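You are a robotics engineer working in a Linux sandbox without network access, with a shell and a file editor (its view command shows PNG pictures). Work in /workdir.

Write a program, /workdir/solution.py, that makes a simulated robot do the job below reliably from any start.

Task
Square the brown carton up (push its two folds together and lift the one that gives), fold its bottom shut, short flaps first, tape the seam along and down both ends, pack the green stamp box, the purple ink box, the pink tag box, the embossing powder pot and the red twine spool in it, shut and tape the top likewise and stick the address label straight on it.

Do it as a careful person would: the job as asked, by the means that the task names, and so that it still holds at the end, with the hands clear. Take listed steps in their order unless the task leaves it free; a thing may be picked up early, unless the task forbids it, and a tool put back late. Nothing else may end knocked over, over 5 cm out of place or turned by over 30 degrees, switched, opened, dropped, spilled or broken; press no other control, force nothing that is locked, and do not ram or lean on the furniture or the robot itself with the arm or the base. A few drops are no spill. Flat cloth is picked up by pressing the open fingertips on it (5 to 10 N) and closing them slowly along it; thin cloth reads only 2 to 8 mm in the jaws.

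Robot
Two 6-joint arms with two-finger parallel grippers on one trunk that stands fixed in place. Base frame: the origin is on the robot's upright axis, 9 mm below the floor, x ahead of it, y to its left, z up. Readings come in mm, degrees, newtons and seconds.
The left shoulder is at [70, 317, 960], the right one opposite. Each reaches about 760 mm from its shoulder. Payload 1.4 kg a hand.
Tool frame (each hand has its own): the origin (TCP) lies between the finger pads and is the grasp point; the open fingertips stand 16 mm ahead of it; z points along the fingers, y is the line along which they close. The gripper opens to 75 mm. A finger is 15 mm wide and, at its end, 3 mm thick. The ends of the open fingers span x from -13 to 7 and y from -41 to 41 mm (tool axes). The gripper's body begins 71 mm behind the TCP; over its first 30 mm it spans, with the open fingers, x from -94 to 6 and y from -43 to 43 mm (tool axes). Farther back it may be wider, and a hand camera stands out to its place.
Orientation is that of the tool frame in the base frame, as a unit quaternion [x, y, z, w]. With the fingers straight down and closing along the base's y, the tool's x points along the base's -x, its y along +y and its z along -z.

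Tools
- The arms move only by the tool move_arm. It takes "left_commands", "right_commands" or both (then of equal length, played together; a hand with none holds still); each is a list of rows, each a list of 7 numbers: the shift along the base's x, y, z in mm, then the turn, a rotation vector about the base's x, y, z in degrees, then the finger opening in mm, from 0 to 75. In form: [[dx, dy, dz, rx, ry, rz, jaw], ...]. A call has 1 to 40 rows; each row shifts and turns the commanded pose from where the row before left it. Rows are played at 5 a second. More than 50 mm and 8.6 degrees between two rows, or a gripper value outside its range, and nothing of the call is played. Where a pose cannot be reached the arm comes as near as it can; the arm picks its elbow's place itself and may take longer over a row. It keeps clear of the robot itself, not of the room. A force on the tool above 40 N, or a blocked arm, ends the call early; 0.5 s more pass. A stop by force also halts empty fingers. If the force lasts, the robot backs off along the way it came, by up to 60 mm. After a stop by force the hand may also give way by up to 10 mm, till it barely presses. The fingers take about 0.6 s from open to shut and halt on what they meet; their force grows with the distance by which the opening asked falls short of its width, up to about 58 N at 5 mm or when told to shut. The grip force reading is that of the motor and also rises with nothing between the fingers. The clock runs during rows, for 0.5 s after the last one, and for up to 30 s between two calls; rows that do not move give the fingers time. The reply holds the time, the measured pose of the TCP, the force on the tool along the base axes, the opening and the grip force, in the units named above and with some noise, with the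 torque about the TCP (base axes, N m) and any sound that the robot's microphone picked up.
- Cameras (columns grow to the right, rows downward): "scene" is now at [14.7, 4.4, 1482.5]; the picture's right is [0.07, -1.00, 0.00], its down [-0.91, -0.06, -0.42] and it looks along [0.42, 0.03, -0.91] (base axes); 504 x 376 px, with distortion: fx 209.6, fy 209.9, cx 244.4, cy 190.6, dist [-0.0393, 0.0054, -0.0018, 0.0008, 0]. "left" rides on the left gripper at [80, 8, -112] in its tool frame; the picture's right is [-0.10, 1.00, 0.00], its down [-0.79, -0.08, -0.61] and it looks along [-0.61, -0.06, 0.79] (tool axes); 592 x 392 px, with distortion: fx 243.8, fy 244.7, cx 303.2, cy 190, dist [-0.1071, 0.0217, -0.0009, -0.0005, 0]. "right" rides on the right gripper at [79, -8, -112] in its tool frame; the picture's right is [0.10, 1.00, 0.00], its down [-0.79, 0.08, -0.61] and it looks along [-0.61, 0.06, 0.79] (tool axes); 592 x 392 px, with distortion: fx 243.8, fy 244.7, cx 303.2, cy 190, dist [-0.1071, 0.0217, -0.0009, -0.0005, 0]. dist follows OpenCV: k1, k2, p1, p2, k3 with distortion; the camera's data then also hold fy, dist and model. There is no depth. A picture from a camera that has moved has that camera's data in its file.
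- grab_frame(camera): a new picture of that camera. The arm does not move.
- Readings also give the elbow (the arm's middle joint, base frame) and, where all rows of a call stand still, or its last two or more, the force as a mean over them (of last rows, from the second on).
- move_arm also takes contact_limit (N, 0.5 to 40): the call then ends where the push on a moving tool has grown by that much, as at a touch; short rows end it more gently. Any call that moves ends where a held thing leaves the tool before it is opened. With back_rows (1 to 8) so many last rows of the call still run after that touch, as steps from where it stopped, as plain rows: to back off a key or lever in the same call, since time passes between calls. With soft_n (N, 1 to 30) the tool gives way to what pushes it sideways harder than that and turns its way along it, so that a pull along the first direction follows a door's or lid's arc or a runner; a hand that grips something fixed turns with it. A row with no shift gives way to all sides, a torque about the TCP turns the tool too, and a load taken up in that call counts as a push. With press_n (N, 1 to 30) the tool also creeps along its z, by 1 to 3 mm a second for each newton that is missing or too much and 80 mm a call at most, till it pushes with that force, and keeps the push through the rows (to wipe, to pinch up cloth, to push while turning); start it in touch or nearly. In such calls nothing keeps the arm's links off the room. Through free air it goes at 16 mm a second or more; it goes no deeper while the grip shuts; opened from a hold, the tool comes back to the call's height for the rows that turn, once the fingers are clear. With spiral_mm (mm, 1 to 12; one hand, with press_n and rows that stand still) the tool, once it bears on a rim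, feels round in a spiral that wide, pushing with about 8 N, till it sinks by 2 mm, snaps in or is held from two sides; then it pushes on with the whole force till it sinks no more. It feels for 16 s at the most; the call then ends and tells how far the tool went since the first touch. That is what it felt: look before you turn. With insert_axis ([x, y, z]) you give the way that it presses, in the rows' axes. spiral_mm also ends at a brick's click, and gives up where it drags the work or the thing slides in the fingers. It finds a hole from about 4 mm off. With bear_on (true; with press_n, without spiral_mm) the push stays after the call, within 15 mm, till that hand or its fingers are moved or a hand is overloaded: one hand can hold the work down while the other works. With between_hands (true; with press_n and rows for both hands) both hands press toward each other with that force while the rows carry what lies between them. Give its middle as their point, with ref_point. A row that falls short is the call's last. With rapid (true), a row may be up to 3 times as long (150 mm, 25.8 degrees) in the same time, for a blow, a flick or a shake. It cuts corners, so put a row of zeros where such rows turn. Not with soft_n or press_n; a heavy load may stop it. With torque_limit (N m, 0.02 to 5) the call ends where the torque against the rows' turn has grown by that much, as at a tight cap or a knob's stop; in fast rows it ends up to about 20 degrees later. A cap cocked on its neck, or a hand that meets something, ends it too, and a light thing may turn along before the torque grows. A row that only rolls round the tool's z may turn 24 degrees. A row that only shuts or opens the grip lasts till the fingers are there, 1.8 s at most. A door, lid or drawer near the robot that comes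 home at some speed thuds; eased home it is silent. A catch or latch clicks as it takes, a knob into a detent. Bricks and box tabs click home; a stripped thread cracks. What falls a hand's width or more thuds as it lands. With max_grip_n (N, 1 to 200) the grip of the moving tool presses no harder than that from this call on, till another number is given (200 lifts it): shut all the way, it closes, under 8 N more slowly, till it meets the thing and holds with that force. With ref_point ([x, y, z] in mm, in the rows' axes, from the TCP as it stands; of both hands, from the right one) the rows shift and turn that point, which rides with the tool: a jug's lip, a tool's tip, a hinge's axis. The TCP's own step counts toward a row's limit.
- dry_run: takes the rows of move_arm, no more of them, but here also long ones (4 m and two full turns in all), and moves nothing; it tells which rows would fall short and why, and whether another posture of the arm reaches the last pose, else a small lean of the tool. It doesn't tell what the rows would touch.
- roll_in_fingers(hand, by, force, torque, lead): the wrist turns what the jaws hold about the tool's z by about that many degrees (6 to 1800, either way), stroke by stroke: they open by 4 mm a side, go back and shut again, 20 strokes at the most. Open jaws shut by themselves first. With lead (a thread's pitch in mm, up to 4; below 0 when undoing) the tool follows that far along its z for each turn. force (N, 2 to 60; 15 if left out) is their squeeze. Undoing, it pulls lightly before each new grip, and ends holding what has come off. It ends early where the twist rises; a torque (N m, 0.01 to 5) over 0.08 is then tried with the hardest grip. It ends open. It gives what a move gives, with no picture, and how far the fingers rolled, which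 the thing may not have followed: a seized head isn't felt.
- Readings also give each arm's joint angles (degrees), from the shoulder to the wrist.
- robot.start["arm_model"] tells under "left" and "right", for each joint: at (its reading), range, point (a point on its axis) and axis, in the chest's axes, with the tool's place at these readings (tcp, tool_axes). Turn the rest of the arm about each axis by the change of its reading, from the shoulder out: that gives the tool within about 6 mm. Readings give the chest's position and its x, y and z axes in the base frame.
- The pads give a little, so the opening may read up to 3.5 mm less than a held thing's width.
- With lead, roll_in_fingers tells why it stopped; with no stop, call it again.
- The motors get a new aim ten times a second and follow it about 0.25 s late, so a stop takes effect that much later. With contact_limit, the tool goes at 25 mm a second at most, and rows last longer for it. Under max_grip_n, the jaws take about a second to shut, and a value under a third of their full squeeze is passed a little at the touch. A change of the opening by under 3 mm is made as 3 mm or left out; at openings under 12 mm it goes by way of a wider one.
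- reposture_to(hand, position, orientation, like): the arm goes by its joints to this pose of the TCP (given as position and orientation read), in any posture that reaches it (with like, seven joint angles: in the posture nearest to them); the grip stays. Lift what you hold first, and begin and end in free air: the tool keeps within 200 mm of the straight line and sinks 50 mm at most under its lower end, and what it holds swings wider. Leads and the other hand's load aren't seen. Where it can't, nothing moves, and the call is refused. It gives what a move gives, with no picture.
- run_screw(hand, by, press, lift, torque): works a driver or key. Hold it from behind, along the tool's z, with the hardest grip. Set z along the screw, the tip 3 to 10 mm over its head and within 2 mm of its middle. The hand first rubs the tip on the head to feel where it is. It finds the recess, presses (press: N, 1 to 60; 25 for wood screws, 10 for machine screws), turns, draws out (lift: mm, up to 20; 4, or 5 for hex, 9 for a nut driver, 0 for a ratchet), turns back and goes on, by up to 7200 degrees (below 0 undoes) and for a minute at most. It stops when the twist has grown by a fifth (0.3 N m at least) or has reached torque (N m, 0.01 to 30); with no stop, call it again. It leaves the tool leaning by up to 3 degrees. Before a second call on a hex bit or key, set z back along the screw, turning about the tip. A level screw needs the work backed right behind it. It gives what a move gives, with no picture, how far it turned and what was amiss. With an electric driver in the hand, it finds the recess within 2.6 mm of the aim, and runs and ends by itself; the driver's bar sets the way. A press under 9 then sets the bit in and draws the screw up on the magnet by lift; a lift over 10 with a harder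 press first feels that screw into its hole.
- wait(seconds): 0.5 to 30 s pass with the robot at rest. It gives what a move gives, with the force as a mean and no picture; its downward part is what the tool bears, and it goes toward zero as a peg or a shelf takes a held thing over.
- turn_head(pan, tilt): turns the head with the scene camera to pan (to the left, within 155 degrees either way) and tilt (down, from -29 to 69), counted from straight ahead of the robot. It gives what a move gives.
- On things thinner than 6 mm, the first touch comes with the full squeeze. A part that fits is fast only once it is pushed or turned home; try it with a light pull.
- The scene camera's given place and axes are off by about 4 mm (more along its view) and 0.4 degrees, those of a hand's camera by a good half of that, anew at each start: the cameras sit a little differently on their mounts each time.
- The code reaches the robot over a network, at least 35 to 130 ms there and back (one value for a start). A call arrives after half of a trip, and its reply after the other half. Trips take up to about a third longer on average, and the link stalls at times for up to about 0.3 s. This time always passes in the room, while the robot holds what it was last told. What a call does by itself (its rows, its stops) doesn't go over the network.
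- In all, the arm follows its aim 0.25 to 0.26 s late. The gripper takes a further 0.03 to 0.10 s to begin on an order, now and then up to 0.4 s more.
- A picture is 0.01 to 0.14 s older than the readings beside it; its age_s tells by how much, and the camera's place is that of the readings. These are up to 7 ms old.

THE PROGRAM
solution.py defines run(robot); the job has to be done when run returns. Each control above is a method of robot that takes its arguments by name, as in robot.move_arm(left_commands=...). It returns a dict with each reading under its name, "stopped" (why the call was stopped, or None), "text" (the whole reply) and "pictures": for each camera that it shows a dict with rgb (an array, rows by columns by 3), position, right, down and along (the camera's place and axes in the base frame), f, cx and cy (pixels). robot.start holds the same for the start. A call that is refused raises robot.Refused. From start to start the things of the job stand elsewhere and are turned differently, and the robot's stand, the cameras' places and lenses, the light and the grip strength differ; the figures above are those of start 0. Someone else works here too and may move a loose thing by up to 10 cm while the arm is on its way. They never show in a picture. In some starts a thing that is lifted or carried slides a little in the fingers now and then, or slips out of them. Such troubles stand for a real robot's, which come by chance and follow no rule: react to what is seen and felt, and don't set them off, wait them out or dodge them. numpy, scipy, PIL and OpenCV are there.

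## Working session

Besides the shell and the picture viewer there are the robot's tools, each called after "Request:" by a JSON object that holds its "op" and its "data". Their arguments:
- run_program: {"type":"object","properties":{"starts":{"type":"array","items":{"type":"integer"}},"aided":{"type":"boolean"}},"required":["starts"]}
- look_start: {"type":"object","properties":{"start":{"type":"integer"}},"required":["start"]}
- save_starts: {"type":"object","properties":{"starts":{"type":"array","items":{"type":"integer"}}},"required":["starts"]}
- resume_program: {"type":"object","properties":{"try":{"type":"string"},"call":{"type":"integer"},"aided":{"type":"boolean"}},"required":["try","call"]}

Start 0 reads:
time_s: 0.0
left_position: [157.6, 540.1, 963.9]
left_orientation: [-0.002, 1.0, 0.006, -0.004]
left_ft_force: [-0.4, -0.1, -0.6]
left_wrist_torque: [0.02, 0.03, 0.0]
left_width: 75.0
left_grasp_force: 0.2
left_joint angles: [-59.1, 1.3, 0.0, 107.0, 71.3, 90.7, -58.9]
left_elbow: [72.9, 322.0, 1224.1]
right_position: [272.7, 1.8, 964.8]
right_orientation: [-0.002, 1.0, 0.001, 0.002]
right_ft_force: [-0.7, -0.3, 0.4]
right_wrist_torque: [-0.01, 0.02, 0.01]
right_width: 75.0
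right_grasp_force: 0.0
right_joint angles: [49.6, 27.9, 0.0, 73.1, 78.8, 90.1, 49.4]
right_elbow: [152.9, -189.9, 1193.0]
chest position: [0.0, -0.2, 960.0]
chest axes: [[1.0, -0.0003, 0.0], [0.0003, 1.0, 0.0], [0.0, 0.0, 1.0]]
head pan, tilt: [4.1, 65.3]
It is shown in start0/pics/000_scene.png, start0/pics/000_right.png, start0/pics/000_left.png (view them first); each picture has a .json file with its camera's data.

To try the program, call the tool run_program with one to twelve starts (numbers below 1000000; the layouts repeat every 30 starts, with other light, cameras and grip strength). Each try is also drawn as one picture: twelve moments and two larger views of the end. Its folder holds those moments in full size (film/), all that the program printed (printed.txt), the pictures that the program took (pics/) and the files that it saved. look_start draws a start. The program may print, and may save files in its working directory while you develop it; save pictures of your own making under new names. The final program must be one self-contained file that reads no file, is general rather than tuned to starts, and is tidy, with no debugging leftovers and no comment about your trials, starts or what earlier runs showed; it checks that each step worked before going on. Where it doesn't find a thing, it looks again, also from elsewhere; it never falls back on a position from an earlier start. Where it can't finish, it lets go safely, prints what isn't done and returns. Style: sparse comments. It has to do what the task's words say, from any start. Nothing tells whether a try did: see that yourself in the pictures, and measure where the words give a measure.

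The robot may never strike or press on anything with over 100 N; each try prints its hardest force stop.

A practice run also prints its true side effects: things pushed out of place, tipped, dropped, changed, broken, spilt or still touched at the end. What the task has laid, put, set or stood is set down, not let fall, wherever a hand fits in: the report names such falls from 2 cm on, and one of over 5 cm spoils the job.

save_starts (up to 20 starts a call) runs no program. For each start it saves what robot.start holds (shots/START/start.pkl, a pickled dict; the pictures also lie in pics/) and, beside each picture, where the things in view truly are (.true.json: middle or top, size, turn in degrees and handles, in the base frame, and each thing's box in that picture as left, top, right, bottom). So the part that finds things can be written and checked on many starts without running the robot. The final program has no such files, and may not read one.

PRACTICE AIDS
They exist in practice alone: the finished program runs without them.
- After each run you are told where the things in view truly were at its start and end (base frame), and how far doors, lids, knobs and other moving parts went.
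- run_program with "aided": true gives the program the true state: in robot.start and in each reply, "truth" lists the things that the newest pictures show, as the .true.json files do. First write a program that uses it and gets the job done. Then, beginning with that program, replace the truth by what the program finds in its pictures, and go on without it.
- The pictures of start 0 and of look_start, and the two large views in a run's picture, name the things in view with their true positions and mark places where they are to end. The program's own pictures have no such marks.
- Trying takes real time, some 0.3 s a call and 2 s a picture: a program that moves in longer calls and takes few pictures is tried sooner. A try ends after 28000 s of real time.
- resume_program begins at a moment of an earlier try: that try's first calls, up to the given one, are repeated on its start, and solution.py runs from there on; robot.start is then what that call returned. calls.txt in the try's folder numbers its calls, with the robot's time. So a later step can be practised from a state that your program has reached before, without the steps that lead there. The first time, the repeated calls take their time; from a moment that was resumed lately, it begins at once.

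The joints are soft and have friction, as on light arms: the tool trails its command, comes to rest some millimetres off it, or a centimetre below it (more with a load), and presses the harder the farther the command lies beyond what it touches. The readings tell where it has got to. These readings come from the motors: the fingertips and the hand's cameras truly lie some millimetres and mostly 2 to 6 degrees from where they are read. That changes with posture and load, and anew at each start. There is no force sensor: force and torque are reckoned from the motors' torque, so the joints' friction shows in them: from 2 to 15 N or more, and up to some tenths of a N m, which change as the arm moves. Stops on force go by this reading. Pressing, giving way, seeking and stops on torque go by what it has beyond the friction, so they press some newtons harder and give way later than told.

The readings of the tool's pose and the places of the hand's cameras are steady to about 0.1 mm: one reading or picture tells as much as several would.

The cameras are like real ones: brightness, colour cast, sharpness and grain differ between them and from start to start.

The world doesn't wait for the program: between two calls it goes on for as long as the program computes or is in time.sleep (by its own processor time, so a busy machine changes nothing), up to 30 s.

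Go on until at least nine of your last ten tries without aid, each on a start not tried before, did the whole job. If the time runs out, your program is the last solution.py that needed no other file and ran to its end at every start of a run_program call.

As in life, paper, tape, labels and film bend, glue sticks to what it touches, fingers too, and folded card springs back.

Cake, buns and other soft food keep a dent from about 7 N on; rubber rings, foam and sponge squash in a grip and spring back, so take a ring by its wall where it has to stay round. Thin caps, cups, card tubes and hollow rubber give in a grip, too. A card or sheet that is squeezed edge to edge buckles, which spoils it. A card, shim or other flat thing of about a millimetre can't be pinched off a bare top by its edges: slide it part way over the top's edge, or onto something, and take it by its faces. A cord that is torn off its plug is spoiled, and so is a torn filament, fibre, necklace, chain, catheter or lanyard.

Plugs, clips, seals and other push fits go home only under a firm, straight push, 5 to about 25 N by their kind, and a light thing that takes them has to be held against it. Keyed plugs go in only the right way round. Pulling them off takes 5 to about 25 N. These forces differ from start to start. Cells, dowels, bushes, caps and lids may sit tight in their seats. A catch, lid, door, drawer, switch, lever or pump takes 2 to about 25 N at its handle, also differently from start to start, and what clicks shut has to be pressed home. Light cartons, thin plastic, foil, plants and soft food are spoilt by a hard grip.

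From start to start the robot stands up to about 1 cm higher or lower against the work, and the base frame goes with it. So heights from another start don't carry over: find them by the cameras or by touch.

```bash
cd /workdir; ls -laR . | head -50; cat start0/pics/*.json; nproc; free -g; python3 -V
```

```text
.:
total 16
drwxr-xr-x  4 agent agent 4096 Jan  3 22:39 .
drwxr-xr-x 22 root  root  4096 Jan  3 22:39 ..
drwxr-xr-x  2 agent agent 4096 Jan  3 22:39 pics
drwxr-xr-x  3 agent agent 4096 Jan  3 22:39 start0

./pics:
total 8
drwxr-xr-x 2 agent agent 4096 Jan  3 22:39 .
drwxr-xr-x 4 agent agent 4096 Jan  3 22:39 ..

./start0:
total 12
drwxr-xr-x 3 agent agent 4096 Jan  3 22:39 .
drwxr-xr-x 4 agent agent 4096 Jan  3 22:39 ..
drwxr-xr-x 2 agent agent 4096 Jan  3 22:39 pics

./start0/pics:
total 928
drwxr-xr-x 2 agent agent   4096 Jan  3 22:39 .
drwxr-xr-x 3 agent agent   4096 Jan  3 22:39 ..
-rw-r--r-- 1 agent agent    275 Jan  1  1970 000_left.json
-rw-r--r-- 1 agent agent 293631 Jan  1  1970 000_left.png
-rw-r--r-- 1 agent agent    272 Jan  1  1970 000_right.json
-rw-r--r-- 1 agent agent 334286 Jan  1  1970 000_right.png
-rw-r--r-- 1 agent agent    272 Jan  1  1970 000_scene.json
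-rw-r--r-- 1 agent agent 297228 Jan  1  1970 000_scene.png
{"position": [79.5, 546.9, 1076.9], "right": [0.0934, 0.9955, 0.0112], "down": [0.7914, -0.0811, 0.6058], "along": [0.604, -0.0477, -0.7955], "f": 243.8, "cx": 303.2, "cy": 190.0, "fy": 244.7, "dist": [-0.1071, 0.0217, -0.0009, -0.0005, 0], "model": "radial", "age_s": 0.117}{"position": [192.4, -7.6, 1077.1], "right": [-0.1017, 0.9949, 0.0013], "down": [0.785, 0.0795, 0.6144], "along": [0.611, 0.0635, -0.789], "f": 243.8, "cx": 303.2, "cy": 190.0, "fy": 244.7, "dist": [-0.1071, 0.0217, -0.0009, -0.0005, 0], "model": "radial", "age_s": 0.108}{"position": [14.7, 4.4, 1482.5], "right": [0.0709, -0.9975, 0.0], "down": [-0.9064, -0.0644, -0.4174], "along": [0.4164, 0.0296, -0.9087], "f": 209.6, "cx": 244.4, "cy": 190.6, "fy": 209.9, "dist": [-0.0393, 0.0054, -0.0018, 0.0008, 0], "model": "radial", "age_s": 0.098}2
               total        used        free      shared  buff/cache   available
Mem:               3           0           3           0           0           3
Swap:              0           0           0
Python 3.13.15
```

View /workdir/start0/pics/000_scene.png

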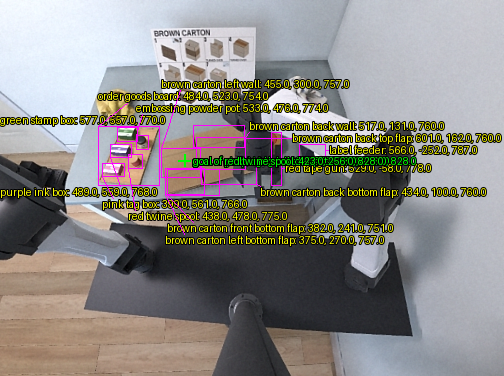

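View /workdir/start0/pics/000_right.png

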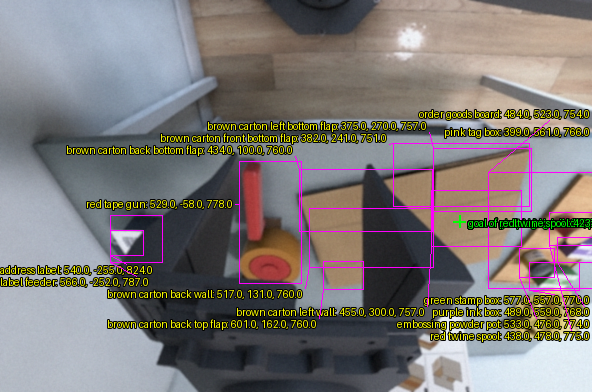

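View /workdir/start0/pics/000_left.png

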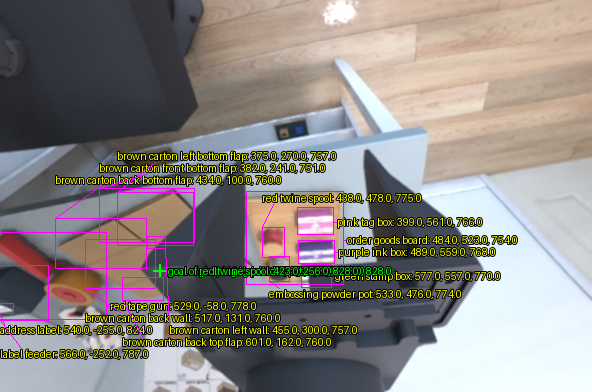

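Request:
{"op": "save_starts", "data": {"starts": [0,1,2,3,4,5,6,7,8,9,10,11,12,13,14,15,16,17,18,19]}}

```text
shots/0: start.pkl, pics/000_scene.true.json, pics/000_right.true.json, pics/000_left.true.json
shots/1: start.pkl, pics/000_scene.true.json, pics/000_right.true.json, pics/000_left.true.json
shots/2: start.pkl, pics/000_scene.true.json, pics/000_right.true.json, pics/000_left.true.json
shots/3: start.pkl, pics/000_scene.true.json, pics/000_right.true.json, pics/000_left.true.json
shots/4: start.pkl, pics/000_scene.true.json, pics/000_right.true.json, pics/000_left.true.json
shots/5: start.pkl, pics/000_scene.true.json, pics/000_right.true.json, pics/000_left.true.json
shots/6: start.pkl, pics/000_scene.true.json, pics/000_right.true.json, pics/000_left.true.json
shots/7: start.pkl, pics/000_scene.true.json, pics/000_right.true.json, pics/000_left.true.json
shots/8: start.pkl, pics/000_scene.true.json, pics/000_right.true.json, pics/000_left.true.json
shots/9: start.pkl, pics/000_scene.true.json, pics/000_right.true.json, pics/000_left.true.json
shots/10: start.pkl, pics/000_scene.true.json, pics/000_right.true.json, pics/000_left.true.json
shots/11: start.pkl, pics/000_scene.true.json, pics/000_right.true.json, pics/000_left.true.json
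shots/12: start.pkl, pics/000_scene.true.json, pics/000_right.true.json, pics/000_left.true.json
shots/13: start.pkl, pics/000_scene.true.json, pics/000_right.true.json, pics/000_left.true.json
shots/14: start.pkl, pics/000_scene.true.json, pics/000_right.true.json, pics/000_left.true.json
shots/15: start.pkl, pics/000_scene.true.json, pics/000_right.true.json, pics/000_left.true.json
shots/16: start.pkl, pics/000_scene.true.json, pics/000_right.true.json, pics/000_left.true.json
shots/17: start.pkl, pics/000_scene.true.json, pics/000_right.true.json, pics/000_left.true.json
shots/18: start.pkl, pics/000_scene.true.json, pics/000_right.true.json, pics/000_left.true.json
shots/19: start.pkl, pics/000_scene.true.json, pics/000_right.true.json, pics/000_left.true.json
```

Request:
{"op": "save_starts", "data": {"starts": [20,21,22,23,24,25,26,27,28,29]}}

```text
shots/20: start.pkl, pics/000_scene.true.json, pics/000_right.true.json, pics/000_left.true.json
shots/21: start.pkl, pics/000_scene.true.json, pics/000_right.true.json, pics/000_left.true.json
shots/22: start.pkl, pics/000_scene.true.json, pics/000_right.true.json, pics/000_left.true.json
shots/23: start.pkl, pics/000_scene.true.json, pics/000_right.true.json, pics/000_left.true.json
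shots/24: start.pkl, pics/000_scene.true.json, pics/000_right.true.json, pics/000_left.true.json
shots/25: start.pkl, pics/000_scene.true.json, pics/000_right.true.json, pics/000_left.true.json
shots/26: start.pkl, pics/000_scene.true.json, pics/000_right.true.json, pics/000_left.true.json
shots/27: start.pkl, pics/000_scene.true.json, pics/000_right.true.json, pics/000_left.true.json
shots/28: start.pkl, pics/000_scene.true.json, pics/000_right.true.json, pics/000_left.true.json
shots/29: start.pkl, pics/000_scene.true.json, pics/000_right.true.json, pics/000_left.true.json
```

```bash
cd /workdir; ls -R shots/0; python3 -c "
import json
for c in ['scene','right','left']:
    d=json.load(open(f'shots/0/pics/000_{c}.true.json'))
    print(c, type(d))
    if c=='scene':
        for x in (d if isinstance(d,list) else d.items()): print(x)
import pickle
s=pickle.load(open('shots/0/start.pkl','rb'))
for k,v in s.items():
    if k!='pictures': print(k,v)
for k,v in s['pictures'].items():
    print(k,{a:(b if a!='rgb' else b.shape) for a,b in v.items()})
"; pip list 2>/dev/null
```

```text
shots/0:
pics
start.pkl

shots/0/pics:
000_left.json
000_left.png
000_left.true.json
000_right.json
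000_right.png
000_right.true.json
000_scene.json
000_scene.png
000_scene.true.json
scene <class 'dict'>
('time_s', 0.0)
('things', [{'name': 'green stamp box', 'centre': [577.0, 557.0, 770.0], 'size': [66.0, 46.0, 30.0], 'yaw': -91.0, 'tilt': 0, 'foot_top_z': [755.0, 785.0], 'box': [117, 127, 137, 141]}, {'name': 'brown carton inside', 'top': [423.0, 256.0, 828.0], 'size': [198.0, 138.0], 'yaw': -70.0}, {'name': 'purple ink box', 'centre': [489.0, 559.0, 768.0], 'size': [70.0, 38.0, 26.0], 'yaw': -91.0, 'tilt': 0, 'foot_top_z': [755.0, 781.0], 'box': [110, 144, 131, 157]}, {'name': 'pink tag box', 'centre': [399.0, 561.0, 766.0], 'size': [62.0, 42.0, 22.0], 'yaw': -91.0, 'tilt': 0, 'foot_top_z': [755.0, 777.0], 'box': [102, 163, 124, 176]}, {'name': 'embossing powder pot', 'centre': [533.0, 476.0, 774.0], 'size': [41.0, 41.0, 38.0], 'yaw': -91.0, 'tilt': 0, 'foot_top_z': [755.0, 793.0], 'box': [136, 135, 148, 149]}, {'name': 'red twine spool', 'centre': [438.0, 478.0, 775.0], 'size': [40.0, 40.0, 40.0], 'yaw': -91.0, 'tilt': 0, 'foot_top_z': [755.0, 795.0], 'box': [128, 154, 142, 168]}, {'name': 'address label', 'centre': [540.0, -255.0, 824.0], 'size': [76.0, 114.0, 0.0], 'yaw': -82.0, 'tilt': 0, 'foot_top_z': [824.0, 825.0]}, {'name': 'brown carton back bottom flap', 'centre': [434.0, 100.0, 760.0], 'handles': [[418.0, 58.0, 760.0]], 'moves': 'turns', 'axis': [0.35, -0.94, 0.0], 'pivot': [470.0, 113.0, 760.0], 'now': 0.0, 'shut_open': [90.0, 0.0], 'box': [201, 160, 256, 184]}, {'name': 'red tape gun', 'centre': [529.0, -58.0, 778.0], 'size': [307.0, 125.0, 58.0], 'yaw': 1.0, 'tilt': 0, 'foot_top_z': [749.0, 807.0], 'handles': [[436.0, -77.0, 778.0]], 'box': [271, 132, 281, 185]}, {'name': 'brown carton front bottom flap', 'centre': [382.0, 241.0, 751.0], 'handles': [[342.0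, 262.0, 751.0]], 'moves': 'turns', 'axis': [-0.35, 0.94, 0.0], 'pivot': [418.0, 254.0, 751.0], 'now': 0.0, 'shut_open': [90.0, 0.0], 'box': [167, 169, 219, 195]}, {'name': 'brown carton back wall', 'centre': [517.0, 131.0, 760.0], 'moves': 'turns', 'axis': [-0.94, -0.35, 0.0], 'pivot': [554.0, 32.0, 758.0], 'now': 178.0, 'shut_open': [90.0, 0.0], 'box': [196, 137, 245, 169]}, {'name': 'brown carton left bottom flap', 'centre': [375.0, 270.0, 757.0], 'handles': [[355.0, 237.0, 758.0]], 'moves': 'turns', 'axis': [0.35, -0.94, 0.03], 'pivot': [411.0, 283.0, 757.0], 'now': 0.0, 'shut_open': [90.0, 0.0], 'box': [165, 168, 204, 194]}, {'name': 'order goods board', 'centre': [484.0, 523.0, 754.0], 'size': [170.0, 280.0, 10.0], 'yaw': -91.0, 'tilt': 0, 'foot_top_z': [749.0, 759.0], 'box': [98, 126, 159, 185]}, {'name': 'brown carton left wall', 'centre': [455.0, 300.0, 757.0], 'moves': 'turns', 'axis': [-0.94, -0.35, 0.0], 'pivot': [481.0, 229.0, 758.0], 'now': 2.0, 'shut_open': [90.0, 0.0], 'box': [161, 148, 200, 177]}, {'name': 'brown carton back top flap', 'centre': [601.0, 162.0, 760.0], 'handles': [[628.0, 172.0, 760.0]], 'moves': 'turns', 'axis': [-0.35, 0.94, 0.0], 'pivot': [565.0, 148.0, 760.0], 'now': 0.0, 'shut_open': [90.0, 0.0], 'box': [193, 125, 244, 147]}, {'name': 'label feeder', 'centre': [566.0, -252.0, 787.0], 'size': [120.0, 118.0, 75.0], 'yaw': -82.0, 'tilt': 0, 'foot_top_z': [749.0, 824.0], 'box': [299, 144, 325, 160]}])
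right <class 'dict'>
left <class 'dict'>
stopped None
text time_s: 0.0
left_position: [157.6, 540.1, 963.9]
left_orientation: [-0.002, 1.0, 0.006, -0.004]
left_ft_force: [-0.4, -0.1, -0.6]
left_wrist_torque: [0.02, 0.03, 0.0]
left_width: 75.0
left_grasp_force: 0.2
left_joint angles: [-59.1, 1.3, 0.0, 107.0, 71.3, 90.7, -58.9]
left_elbow: [72.9, 322.0, 1224.1]
right_position: [272.7, 1.8, 964.8]
right_orientation: [-0.002, 1.0, 0.001, 0.002]
right_ft_force: [-0.7, -0.3, 0.4]
right_wrist_torque: [-0.01, 0.02, 0.01]
right_width: 75.0
right_grasp_force: 0.0
right_joint angles: [49.6, 27.9, 0.0, 73.1, 78.8, 90.1, 49.4]
right_elbow: [152.9, -189.9, 1193.0]
chest position: [0.0, -0.2, 960.0]
chest axes: [[1.0, -0.0003, 0.0], [0.0003, 1.0, 0.0], [0.0, 0.0, 1.0]]
head pan, tilt: [4.1, 65.3]
time_s 0.0
left_position [157.6, 540.1, 963.9]
left_orientation [-0.002, 1.0, 0.006, -0.004]
left_ft_force [-0.4, -0.1, -0.6]
left_wrist_torque [0.02, 0.03, 0.0]
left_width 75.0
left_grasp_force 0.2
left_joint angles [-59.1, 1.3, 0.0, 107.0, 71.3, 90.7, -58.9]
left_elbow [72.9, 322.0, 1224.1]
right_position [272.7, 1.8, 964.8]
right_orientation [-0.002, 1.0, 0.001, 0.002]
right_ft_force [-0.7, -0.3, 0.4]
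right_wrist_torque [-0.01, 0.02, 0.01]
right_width 75.0
right_grasp_force 0.0
right_joint angles [49.6, 27.9, 0.0, 73.1, 78.8, 90.1, 49.4]
right_elbow [152.9, -189.9, 1193.0]
chest position [0.0, -0.2, 960.0]
chest axes [[1.0, -0.0003, 0.0], [0.0003, 1.0, 0.0], [0.0, 0.0, 1.0]]
head pan, tilt [4.1, 65.3]
arm_model {'left': {'at': [-59.1, 1.26, 0.0, 107.03, 71.32, 90.65, -58.88], 'range': [[-148.0, 173.0], [-88.0, 118.0], [0.0, 0.0], [2.0, 175.0], [-88.0, 88.0], [2.0, 178.0], [-118.0, 118.0]], 'point': [[60.0, 300.0, -40.9], [70.3, 317.1, 0.0], [70.3, 317.1, 0.0], [73.3, 322.1, 263.9], [202.4, 537.9, 244.0], [222.9, 572.2, 170.3], [202.4, 538.7, 134.7]], 'axis': [[0.0, 0.0, -1.0], [-0.8581, 0.5135, 0.0], [0.0, 0.0, 0.0], [-0.8581, 0.5135, 0.0], [-0.8581, 0.5135, 0.0], [0.5135, 0.8581, 0.0068], [0.0063, -0.0117, 0.9999]], 'slides': [False, False, False, False, False, False, False], 'tcp': [157.6, 540.1, 4.0], 'tool_axes': [[-1.0, -0.0041, 0.0063], [-0.004, 0.9999, 0.0117], [-0.0063, 0.0117, -0.9999]]}, 'right': {'at': [49.64, 27.95, 0.0, 73.07, 78.8, 90.09, 49.41], 'range': [[-148.0, 173.0], [-88.0, 118.0], [0.0, 0.0], [2.0, 175.0], [-88.0, 88.0], [2.0, 178.0], [-118.0, 118.0]], 'point': [[60.0, -300.0, -40.9], [72.9, -284.7, 0.0], [72.9, -284.7, 0.0], [153.1, -190.5, 233.2], [316.2, 1.5, 245.3], [342.0, 31.8, 171.4], [316.5, 1.8, 136.0]], 'axis': [[0.0, 0.0, 1.0], [-0.762, 0.6475, 0.0], [0.0, 0.0, 0.0], [-0.762, 0.6475, 0.0], [-0.762, 0.6475, 0.0], [-0.6475, -0.762, -0.0032], [0.0032, 0.0015, -1.0]], 'slides': [False, False, False, False, False, False, False], 'tcp': [272.9, 1.8, 4.8], 'tool_axes': [[-1.0, -0.0041, -0.0032], [-0.0042, 1.0, 0.0015], [0.0032, 0.0015, -1.0]]}}
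scene {'position': array([  14.7,    4.4, 1482.5]), 'right': array([ 0.0709, -0.9975,  0.    ]), 'down': array([-0.9064, -0.0644, -0.4174]), 'along': array([ 0.4164,  0.0296, -0.9087]), 'f': 209.6, 'cx': 244.4, 'cy': 190.6, 'fy': 209.9, 'dist': array([-0.0393,  0.0054, -0.0018,  0.0008,  0.    ]), 'model': 'radial', 'age_s': 0.098, 'rgb': (376, 504, 3)}
right {'position': array([ 192.4,   -7.6, 1077.1]), 'right': array([-0.1017,  0.9949,  0.0013]), 'down': array([0.785 , 0.0795, 0.6144]), 'along': array([ 0.611 ,  0.0635, -0.789 ]), 'f': 243.8, 'cx': 303.2, 'cy': 190.0, 'fy': 244.7, 'dist': array([-0.1071,  0.0217, -0.0009, -0.0005,  0.    ]), 'model': 'radial', 'age_s': 0.108, 'rgb': (392, 592, 3)}
left {'position': array([  79.5,  546.9, 1076.9]), 'right': array([0.0934, 0.9955, 0.0112]), 'down': array([ 0.7914, -0.0811,  0.6058]), 'along': array([ 0.604 , -0.0477, -0.7955]), 'f': 243.8, 'cx': 303.2, 'cy': 190.0, 'fy': 244.7, 'dist': array([-0.1071,  0.0217, -0.0009, -0.0005,  0.    ]), 'model': 'radial', 'age_s': 0.117, 'rgb': (392, 592, 3)}
```

```bash
cd /workdir; mkdir -p v; python3 -c "
import pickle, numpy as np, cv2
from PIL import Image
s=pickle.load(open('shots/0/start.pkl','rb'))
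im=s['pictures']['scene']['rgb']
Image.fromarray(im[10:230,70:380]).resize((1550,1100),Image.LANCZOS).save('v/a.png')
ims=[]
for i in range(12):
    s=pickle.load(open(f'shots/{i}/start.pkl','rb'))
    ims.append(cv2.resize(s['pictures']['scene']['rgb'],(504,376)))
Image.fromarray(np.vstack([np.hstack(ims[i*4:i*4+4]) for i in range(3)])).save('v/b.png')
"; python3 -c "import mujoco" ; python3 -c "import matplotlib"; python3 -c "import torch"; python3 -c "import cv2,scipy,numpy;print(cv2.__version__,scipy.__version__,numpy.__version__)"; which gcc g++ cc
```

```text
4.12.0 1.16.1 2.3.5Traceback (most recent call last):
  File "<string>", line 1, in <module>
    import matplotlib
ModuleNotFoundError: No module named 'matplotlib'
Traceback (most recent call last):
  File "<string>", line 1, in <module>
    import torch
ModuleNotFoundError: No module named 'torch'
which: no gcc in (/usr/local/sbin:/usr/local/bin:/usr/sbin:/usr/bin:/sbin:/bin)
which: no g++ in (/usr/local/sbin:/usr/local/bin:/usr/sbin:/usr/bin:/sbin:/bin)
which: no cc in (/usr/local/sbin:/usr/local/bin:/usr/sbin:/usr/bin:/sbin:/bin)
```

View /workdir/v/a.png

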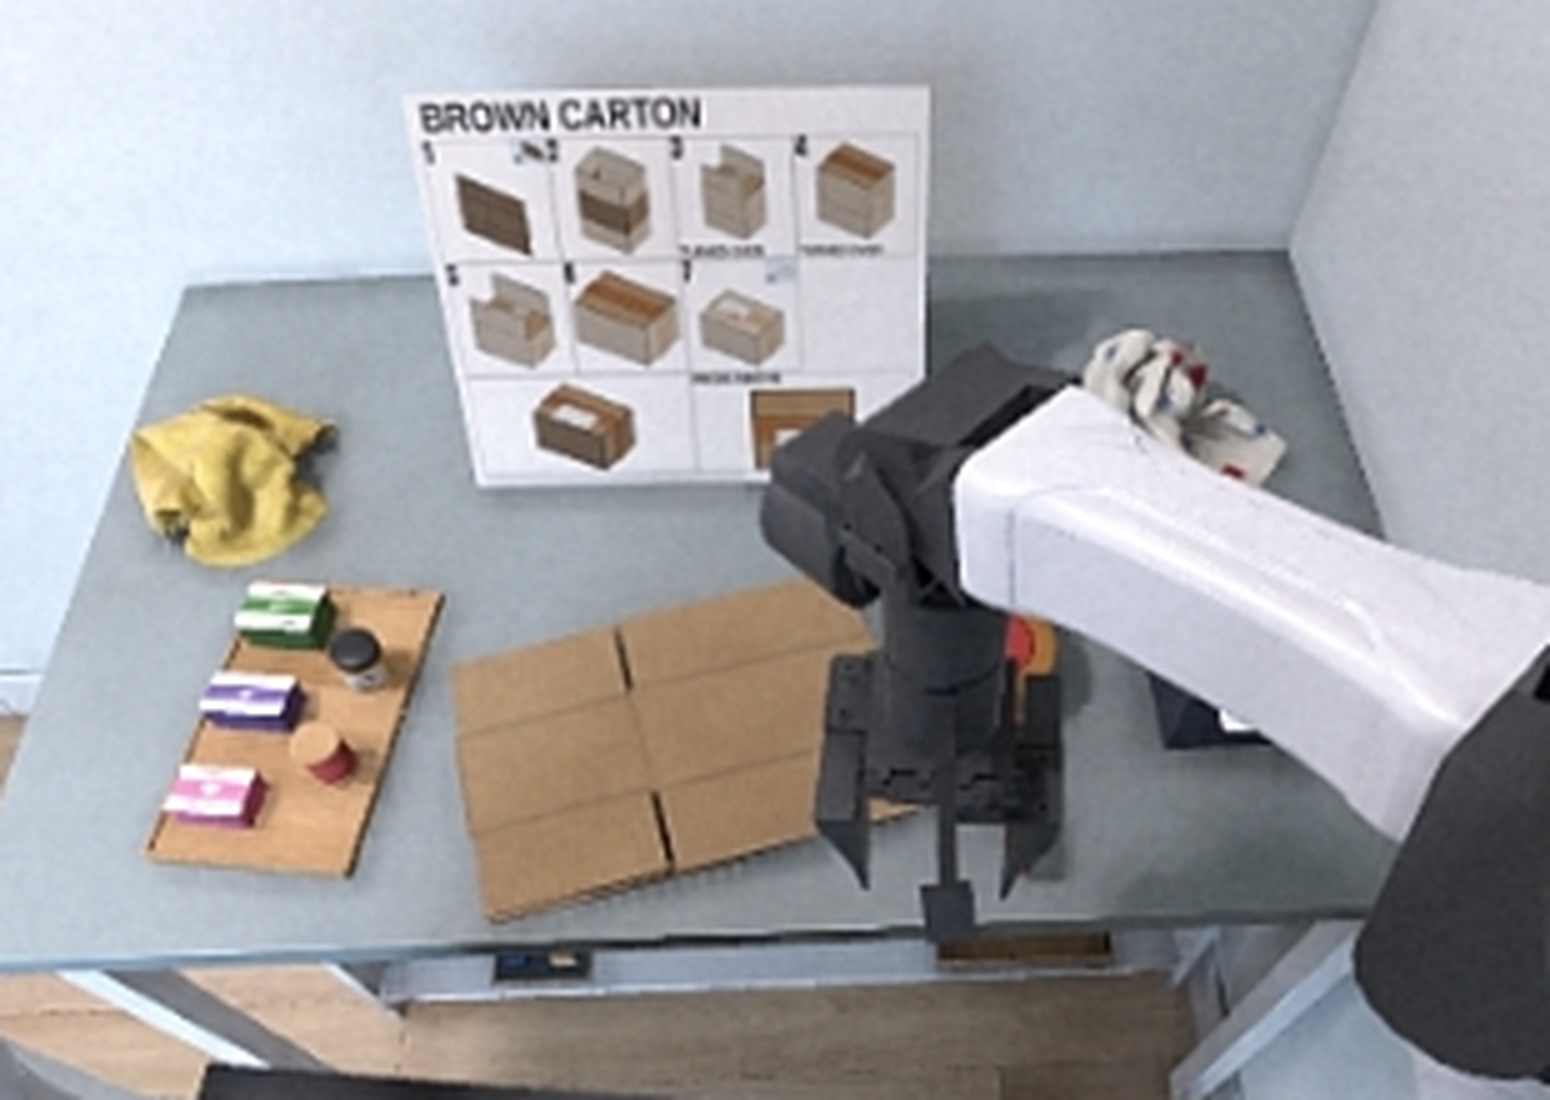

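View /workdir/v/b.png

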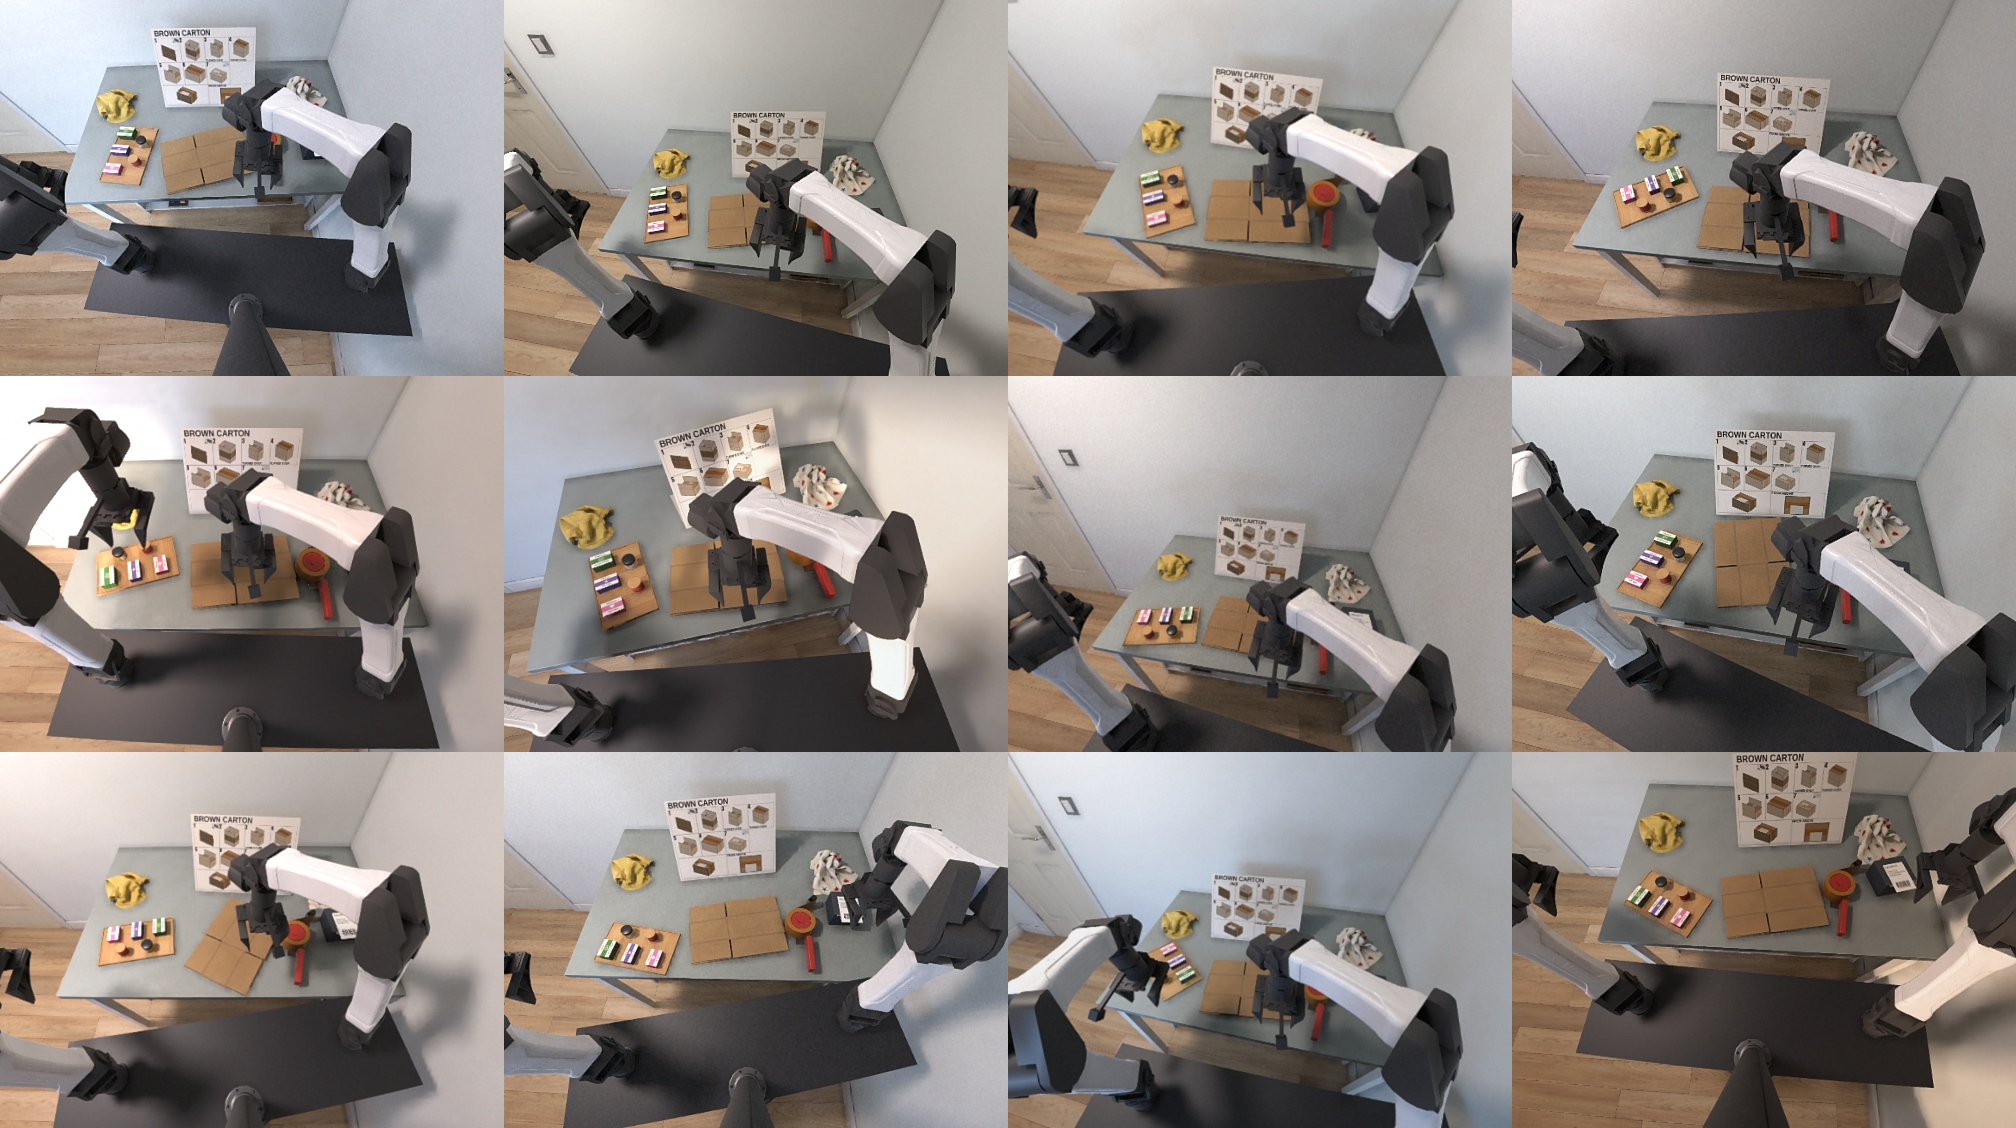

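```bash
cd /workdir; python3 -c "import mujoco; print(mujoco.__version__)"; python3 -c "
import json, pickle, numpy as np
names=set()
for i in range(30):
    T={}
    for c in ['scene','right','left']:
        for t in json.load(open(f'shots/{i}/pics/000_{c}.true.json'))['things']: T[t['name']]=t
    names|=set(T)
    s=pickle.load(open(f'shots/{i}/start.pkl','rb'))
    def f(n):
        t=T.get(n)
        if not t: return '-'
        return '%s y%d'%([int(x) for x in t.get('centre',t.get('top'))],t.get('yaw',0))
    bw=T.get('brown carton back wall',{})
    print(i,'in',f('brown carton inside'),T.get('brown carton inside',{}).get('size'),'piv',bw.get('pivot'),bw.get('now'),'gun',f('red tape gun'),'lab',f('address label'),'brd',f('order goods board'))
print(names)
"

```

```text
3.10.0
0 in [423, 256, 828] y-70 [198.0, 138.0] piv [554.0, 32.0, 758.0] 178.0 gun [529, -58, 778] y1 lab [540, -255, 824] y-82 brd [484, 523, 754] y-91
1 in [463, 191, 811] y-71 [198.0, 138.0] piv [587.0, -37.0, 741.0] 178.0 gun [547, -136, 761] y8 lab [549, -327, 808] y-72 brd [474, 491, 737] y-65
2 in [406, 24, 822] y-95 [198.0, 138.0] piv [427.0, -234.0, 753.0] 178.0 gun [430, -290, 773] y-18 lab [430, -503, 819] y-88 brd -
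3 in [452, 52, 821] y-99 [198.0, 138.0] piv [456.0, -207.0, 751.0] 178.0 gun - lab [478, -461, 818] y-98 brd -
4 in [358, 82, 812] y-82 [198.0, 138.0] piv [437.0, -164.0, 742.0] 178.0 gun - lab [437, -414, 808] y-76 brd -
5 in [424, 99, 821] y-87 [198.0, 138.0] piv [482.0, -153.0, 752.0] 178.0 gun - lab [555, -414, 818] y-68 brd -
6 in [472, 220, 823] y-86 [198.0, 138.0] piv [534.0, -31.0, 753.0] 178.0 gun [535, -114, 773] y1 lab [579, -264, 820] y-85 brd [421, 500, 749] y-162
7 in [489, 201, 809] y30 [198.0, 138.0] piv None None gun [560, -16, 760] y17 lab [579, -161, 806] y-79 brd [378, 546, 736] y-88
8 in [379, -49, 813] y-36 [198.0, 138.0] piv [611.0, -163.0, 744.0] 178.0 gun [403, -268, 764] y-21 lab [427, -459, 810] y-93 brd -
9 in [426, 30, 819] y-91 [198.0, 138.0] piv [465.0, -226.0, 750.0] 178.0 gun [393, -287, 770] y-11 lab [432, -468, 816] y-102 brd [449, 327, 746] y-21
10 in [435, 189, 824] y-84 [198.0, 138.0] piv [505.0, -60.0, 754.0] 178.0 gun [470, -142, 774] y-10 lab [510, -332, 821] y-94 brd [514, 481, 750] y139
11 in [404, 39, 812] y-77 [198.0, 138.0] piv [507.0, -198.0, 742.0] 178.0 gun [493, -261, 762] y-8 lab [561, -459, 808] y-71 brd [424, 354, 738] y-23
12 in [432, 201, 825] y-80 [198.0, 138.0] piv [520.0, -43.0, 755.0] 178.0 gun [561, -108, 775] y16 lab [621, -284, 821] y-74 brd [419, 498, 751] y49
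13 in [474, 161, 812] y-77 [198.0, 138.0] piv [573.0, -78.0, 743.0] 178.0 gun [584, -149, 763] y2 lab [623, -340, 809] y-65 brd -
14 in [389, 107, 817] y-66 [198.0, 138.0] piv [533.0, -108.0, 748.0] 178.0 gun [446, -212, 768] y9 lab [448, -401, 814] y-80 brd -
15 in [444, 62, 812] y-95 [198.0, 138.0] piv [465.0, -196.0, 742.0] 178.0 gun [500, -259, 762] y-10 lab [493, -458, 808] y-85 brd -
16 in [437, -59, 825] y-105 [198.0, 138.0] piv [416.0, -317.0, 756.0] 178.0 gun [388, -388, 776] y-3 lab - brd -
17 in [305, 191, 828] y-102 [198.0, 138.0] piv [297.0, -68.0, 759.0] 178.0 gun - lab [467, -315, 825] y-102 brd [299, 482, 755] y8
18 in [326, -45, 813] y-95 [198.0, 138.0] piv [350.0, -303.0, 744.0] 178.0 gun - lab [315, -568, 810] y-100 brd -
19 in [325, 184, 809] y-106 [198.0, 138.0] piv [299.0, -73.0, 739.0] 178.0 gun [431, -143, 759] y2 lab [396, -319, 805] y-107 brd -
20 in [376, 180, 821] y-60 [198.0, 138.0] piv [544.0, -17.0, 752.0] 178.0 gun [516, -134, 772] y0 lab [474, -327, 818] y-70 brd [425, 442, 748] y-91
21 in [365, -33, 819] y-98 [198.0, 138.0] piv [375.0, -292.0, 749.0] 178.0 gun - lab - brd [456, 258, 745] y-43
22 in [426, 117, 828] y-1 [198.0, 138.0] piv None None gun - lab [491, -367, 824] y-91 brd [423, 400, 754] y-84
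23 in [373, 198, 827] y-67 [198.0, 138.0] piv [514.0, -18.0, 757.0] 178.0 gun [481, -89, 777] y5 lab [570, -276, 823] y-61 brd [393, 499, 753] y-172
24 in [488, 153, 820] y-82 [198.0, 138.0] piv [567.0, -94.0, 750.0] 178.0 gun [606, -149, 770] y4 lab [668, -333, 816] y-83 brd [449, 407, 746] y125
25 in [426, 272, 824] y-68 [198.0, 138.0] piv [565.0, 53.0, 754.0] 178.0 gun [564, -64, 774] y11 lab [622, -203, 821] y-82 brd [421, 582, 750] y62
26 in [382, 128, 826] y-91 [198.0, 138.0] piv [420.0, -128.0, 756.0] 178.0 gun - lab [578, -385, 822] y-60 brd [356, 417, 752] y115
27 in [390, -68, 828] y-101 [198.0, 138.0] piv [386.0, -326.0, 759.0] 178.0 gun [384, -397, 779] y-13 lab [292, -565, 825] y-82 brd [506, 215, 755] y122
28 in [437, -6, 818] y-90 [198.0, 138.0] piv [481.0, -261.0, 748.0] 178.0 gun [476, -329, 768] y0 lab [478, -535, 814] y-72 brd [498, 281, 744] y-147
29 in [351, 216, 818] y-60 [198.0, 138.0] piv [519.0, 19.0, 748.0] 178.0 gun [476, -116, 768] y16 lab [513, -282, 814] y-62 brd [273, 513, 744] y-174
{'red tape gun', 'label feeder', 'purple ink box', 'brown carton inside', 'brown carton left top flap', 'brown carton left wall', 'address label', 'brown carton front bottom flap', 'brown carton right bottom flap', 'brown carton left bottom flap', 'brown carton back wall', 'brown carton back bottom flap', 'brown carton front top flap', 'order goods board', 'embossing powder pot', 'red twine spool', 'green stamp box', 'brown carton right wall', 'pink tag box', 'brown carton back top flap', 'brown carton'}
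```

```bash
cd /workdir; python3 -c "
import pickle, numpy as np, cv2, json
from PIL import Image
ims=[]
for i in range(12,30):
    s=pickle.load(open(f'shots/{i}/start.pkl','rb'))
    im=s['pictures']['scene']['rgb'][30:330,40:460].copy()
    cv2.putText(im,str(i),(5,20),0,0.7,(255,0,0),2)
    ims.append(im)
ims+= [ims[0]*0]*2
Image.fromarray(np.vstack([np.hstack(ims[i*4:i*4+4]) for i in range(5)])).save('v/b.png')
for i in (7,22):
    T={}
    for c in ['scene','right','left']:
        for t in json.load(open(f'shots/{i}/pics/000_{c}.true.json'))['things']: T[t['name']]=t
    for n,t in T.items():
        if 'carton' in n: print(i,t)
"
```

```text
7 {'name': 'brown carton', 'centre': [467.0, 240.0, 733.0], 'size': [210.0, 101.0, 4.0], 'yaw': 30.0, 'tilt': 0, 'foot_top_z': [731.0, 734.0]}
7 {'name': 'brown carton inside', 'top': [489.0, 201.0, 809.0], 'size': [198.0, 138.0], 'yaw': 30.0}
7 {'name': 'brown carton left bottom flap', 'centre': [483.0, 151.0, 739.0], 'handles': [[519.0, 137.0, 740.0]], 'moves': 'turns', 'axis': [0.86, 0.5, 0.03], 'pivot': [464.0, 184.0, 739.0], 'now': 0.0, 'shut_open': [90.0, 0.0], 'box': [141, 207, 180, 240]}
7 {'name': 'brown carton left wall', 'centre': [440.0, 225.0, 739.0], 'moves': 'turns', 'axis': [0.5, -0.87, 0.0], 'pivot': [505.0, 262.0, 740.0], 'now': 2.0, 'shut_open': [90.0, 0.0], 'box': [156, 187, 199, 226]}
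7 {'name': 'brown carton front bottom flap', 'centre': [511.0, 163.0, 733.0], 'handles': [[497.0, 120.0, 733.0]], 'moves': 'turns', 'axis': [-0.87, -0.5, 0.0], 'pivot': [492.0, 196.0, 733.0], 'now': 0.0, 'shut_open': [90.0, 0.0]}
7 {'name': 'brown carton left top flap', 'centre': [398.0, 298.0, 739.0], 'handles': [[383.0, 324.0, 739.0]], 'moves': 'turns', 'axis': [-0.86, -0.5, -0.03], 'pivot': [417.0, 265.0, 739.0], 'now': 0.0, 'shut_open': [90.0, 0.0], 'box': [180, 171, 253, 225]}
7 {'name': 'brown carton front top flap', 'centre': [422.0, 317.0, 733.0], 'handles': [[407.0, 342.0, 733.0]], 'moves': 'turns', 'axis': [0.87, 0.5, 0.0], 'pivot': [441.0, 284.0, 733.0], 'now': 0.0, 'shut_open': [90.0, 0.0], 'box': [184, 169, 273, 233]}
22 {'name': 'brown carton', 'centre': [427.0, 162.0, 751.0], 'size': [210.0, 101.0, 4.0], 'yaw': -1.0, 'tilt': 0, 'foot_top_z': [749.0, 753.0], 'box': [131, 116, 196, 131]}
22 {'name': 'brown carton inside', 'top': [426.0, 117.0, 828.0], 'size': [198.0, 138.0], 'yaw': -1.0}
22 {'name': 'brown carton left bottom flap', 'centre': [396.0, 78.0, 757.0], 'handles': [[419.0, 47.0, 758.0]], 'moves': 'turns', 'axis': [1.0, -0.01, 0.03], 'pivot': [396.0, 116.0, 757.0], 'now': 0.0, 'shut_open': [90.0, 0.0], 'box': [92, 131, 179, 208]}
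22 {'name': 'brown carton front bottom flap', 'centre': [426.0, 73.0, 751.0], 'handles': [[391.0, 44.0, 751.0]], 'moves': 'turns', 'axis': [-1.0, 0.01, 0.0], 'pivot': [426.0, 111.0, 751.0], 'now': 0.0, 'shut_open': [90.0, 0.0], 'box': [92, 130, 177, 209]}
22 {'name': 'brown carton left top flap', 'centre': [398.0, 247.0, 757.0], 'handles': [[399.0, 277.0, 757.0]], 'moves': 'turns', 'axis': [-1.0, 0.01, -0.03], 'pivot': [398.0, 209.0, 757.0], 'now': 0.0, 'shut_open': [90.0, 0.0], 'box': [190, 111, 268, 194]}
22 {'name': 'brown carton left wall', 'centre': [397.0, 162.0, 757.0], 'moves': 'turns', 'axis': [-0.01, -1.0, 0.0], 'pivot': [472.0, 161.0, 758.0], 'now': 2.0, 'shut_open': [90.0, 0.0], 'box': [131, 117, 223, 204]}
22 {'name': 'brown carton front top flap', 'centre': [428.0, 251.0, 751.0], 'handles': [[429.0, 281.0, 751.0]], 'moves': 'turns', 'axis': [1.0, -0.01, 0.0], 'pivot': [428.0, 213.0, 751.0], 'now': 0.0, 'shut_open': [90.0, 0.0], 'box': [195, 109, 278, 210]}
22 {'name': 'brown carton back bottom flap', 'centre': [576.0, 71.0, 760.0], 'handles': [[609.0, 41.0, 760.0]], 'moves': 'turns', 'axis': [1.0, -0.01, 0.0], 'pivot': [576.0, 109.0, 760.0], 'now': 0.0, 'shut_open': [90.0, 0.0], 'box': [143, 205, 189, 242]}
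22 {'name': 'brown carton back top flap', 'centre': [578.0, 249.0, 760.0], 'handles': [[579.0, 278.0, 760.0]], 'moves': 'turns', 'axis': [-1.0, 0.01, 0.0], 'pivot': [578.0, 210.0, 760.0], 'now': 0.0, 'shut_open': [90.0, 0.0], 'box': [249, 192, 293, 260]}
```

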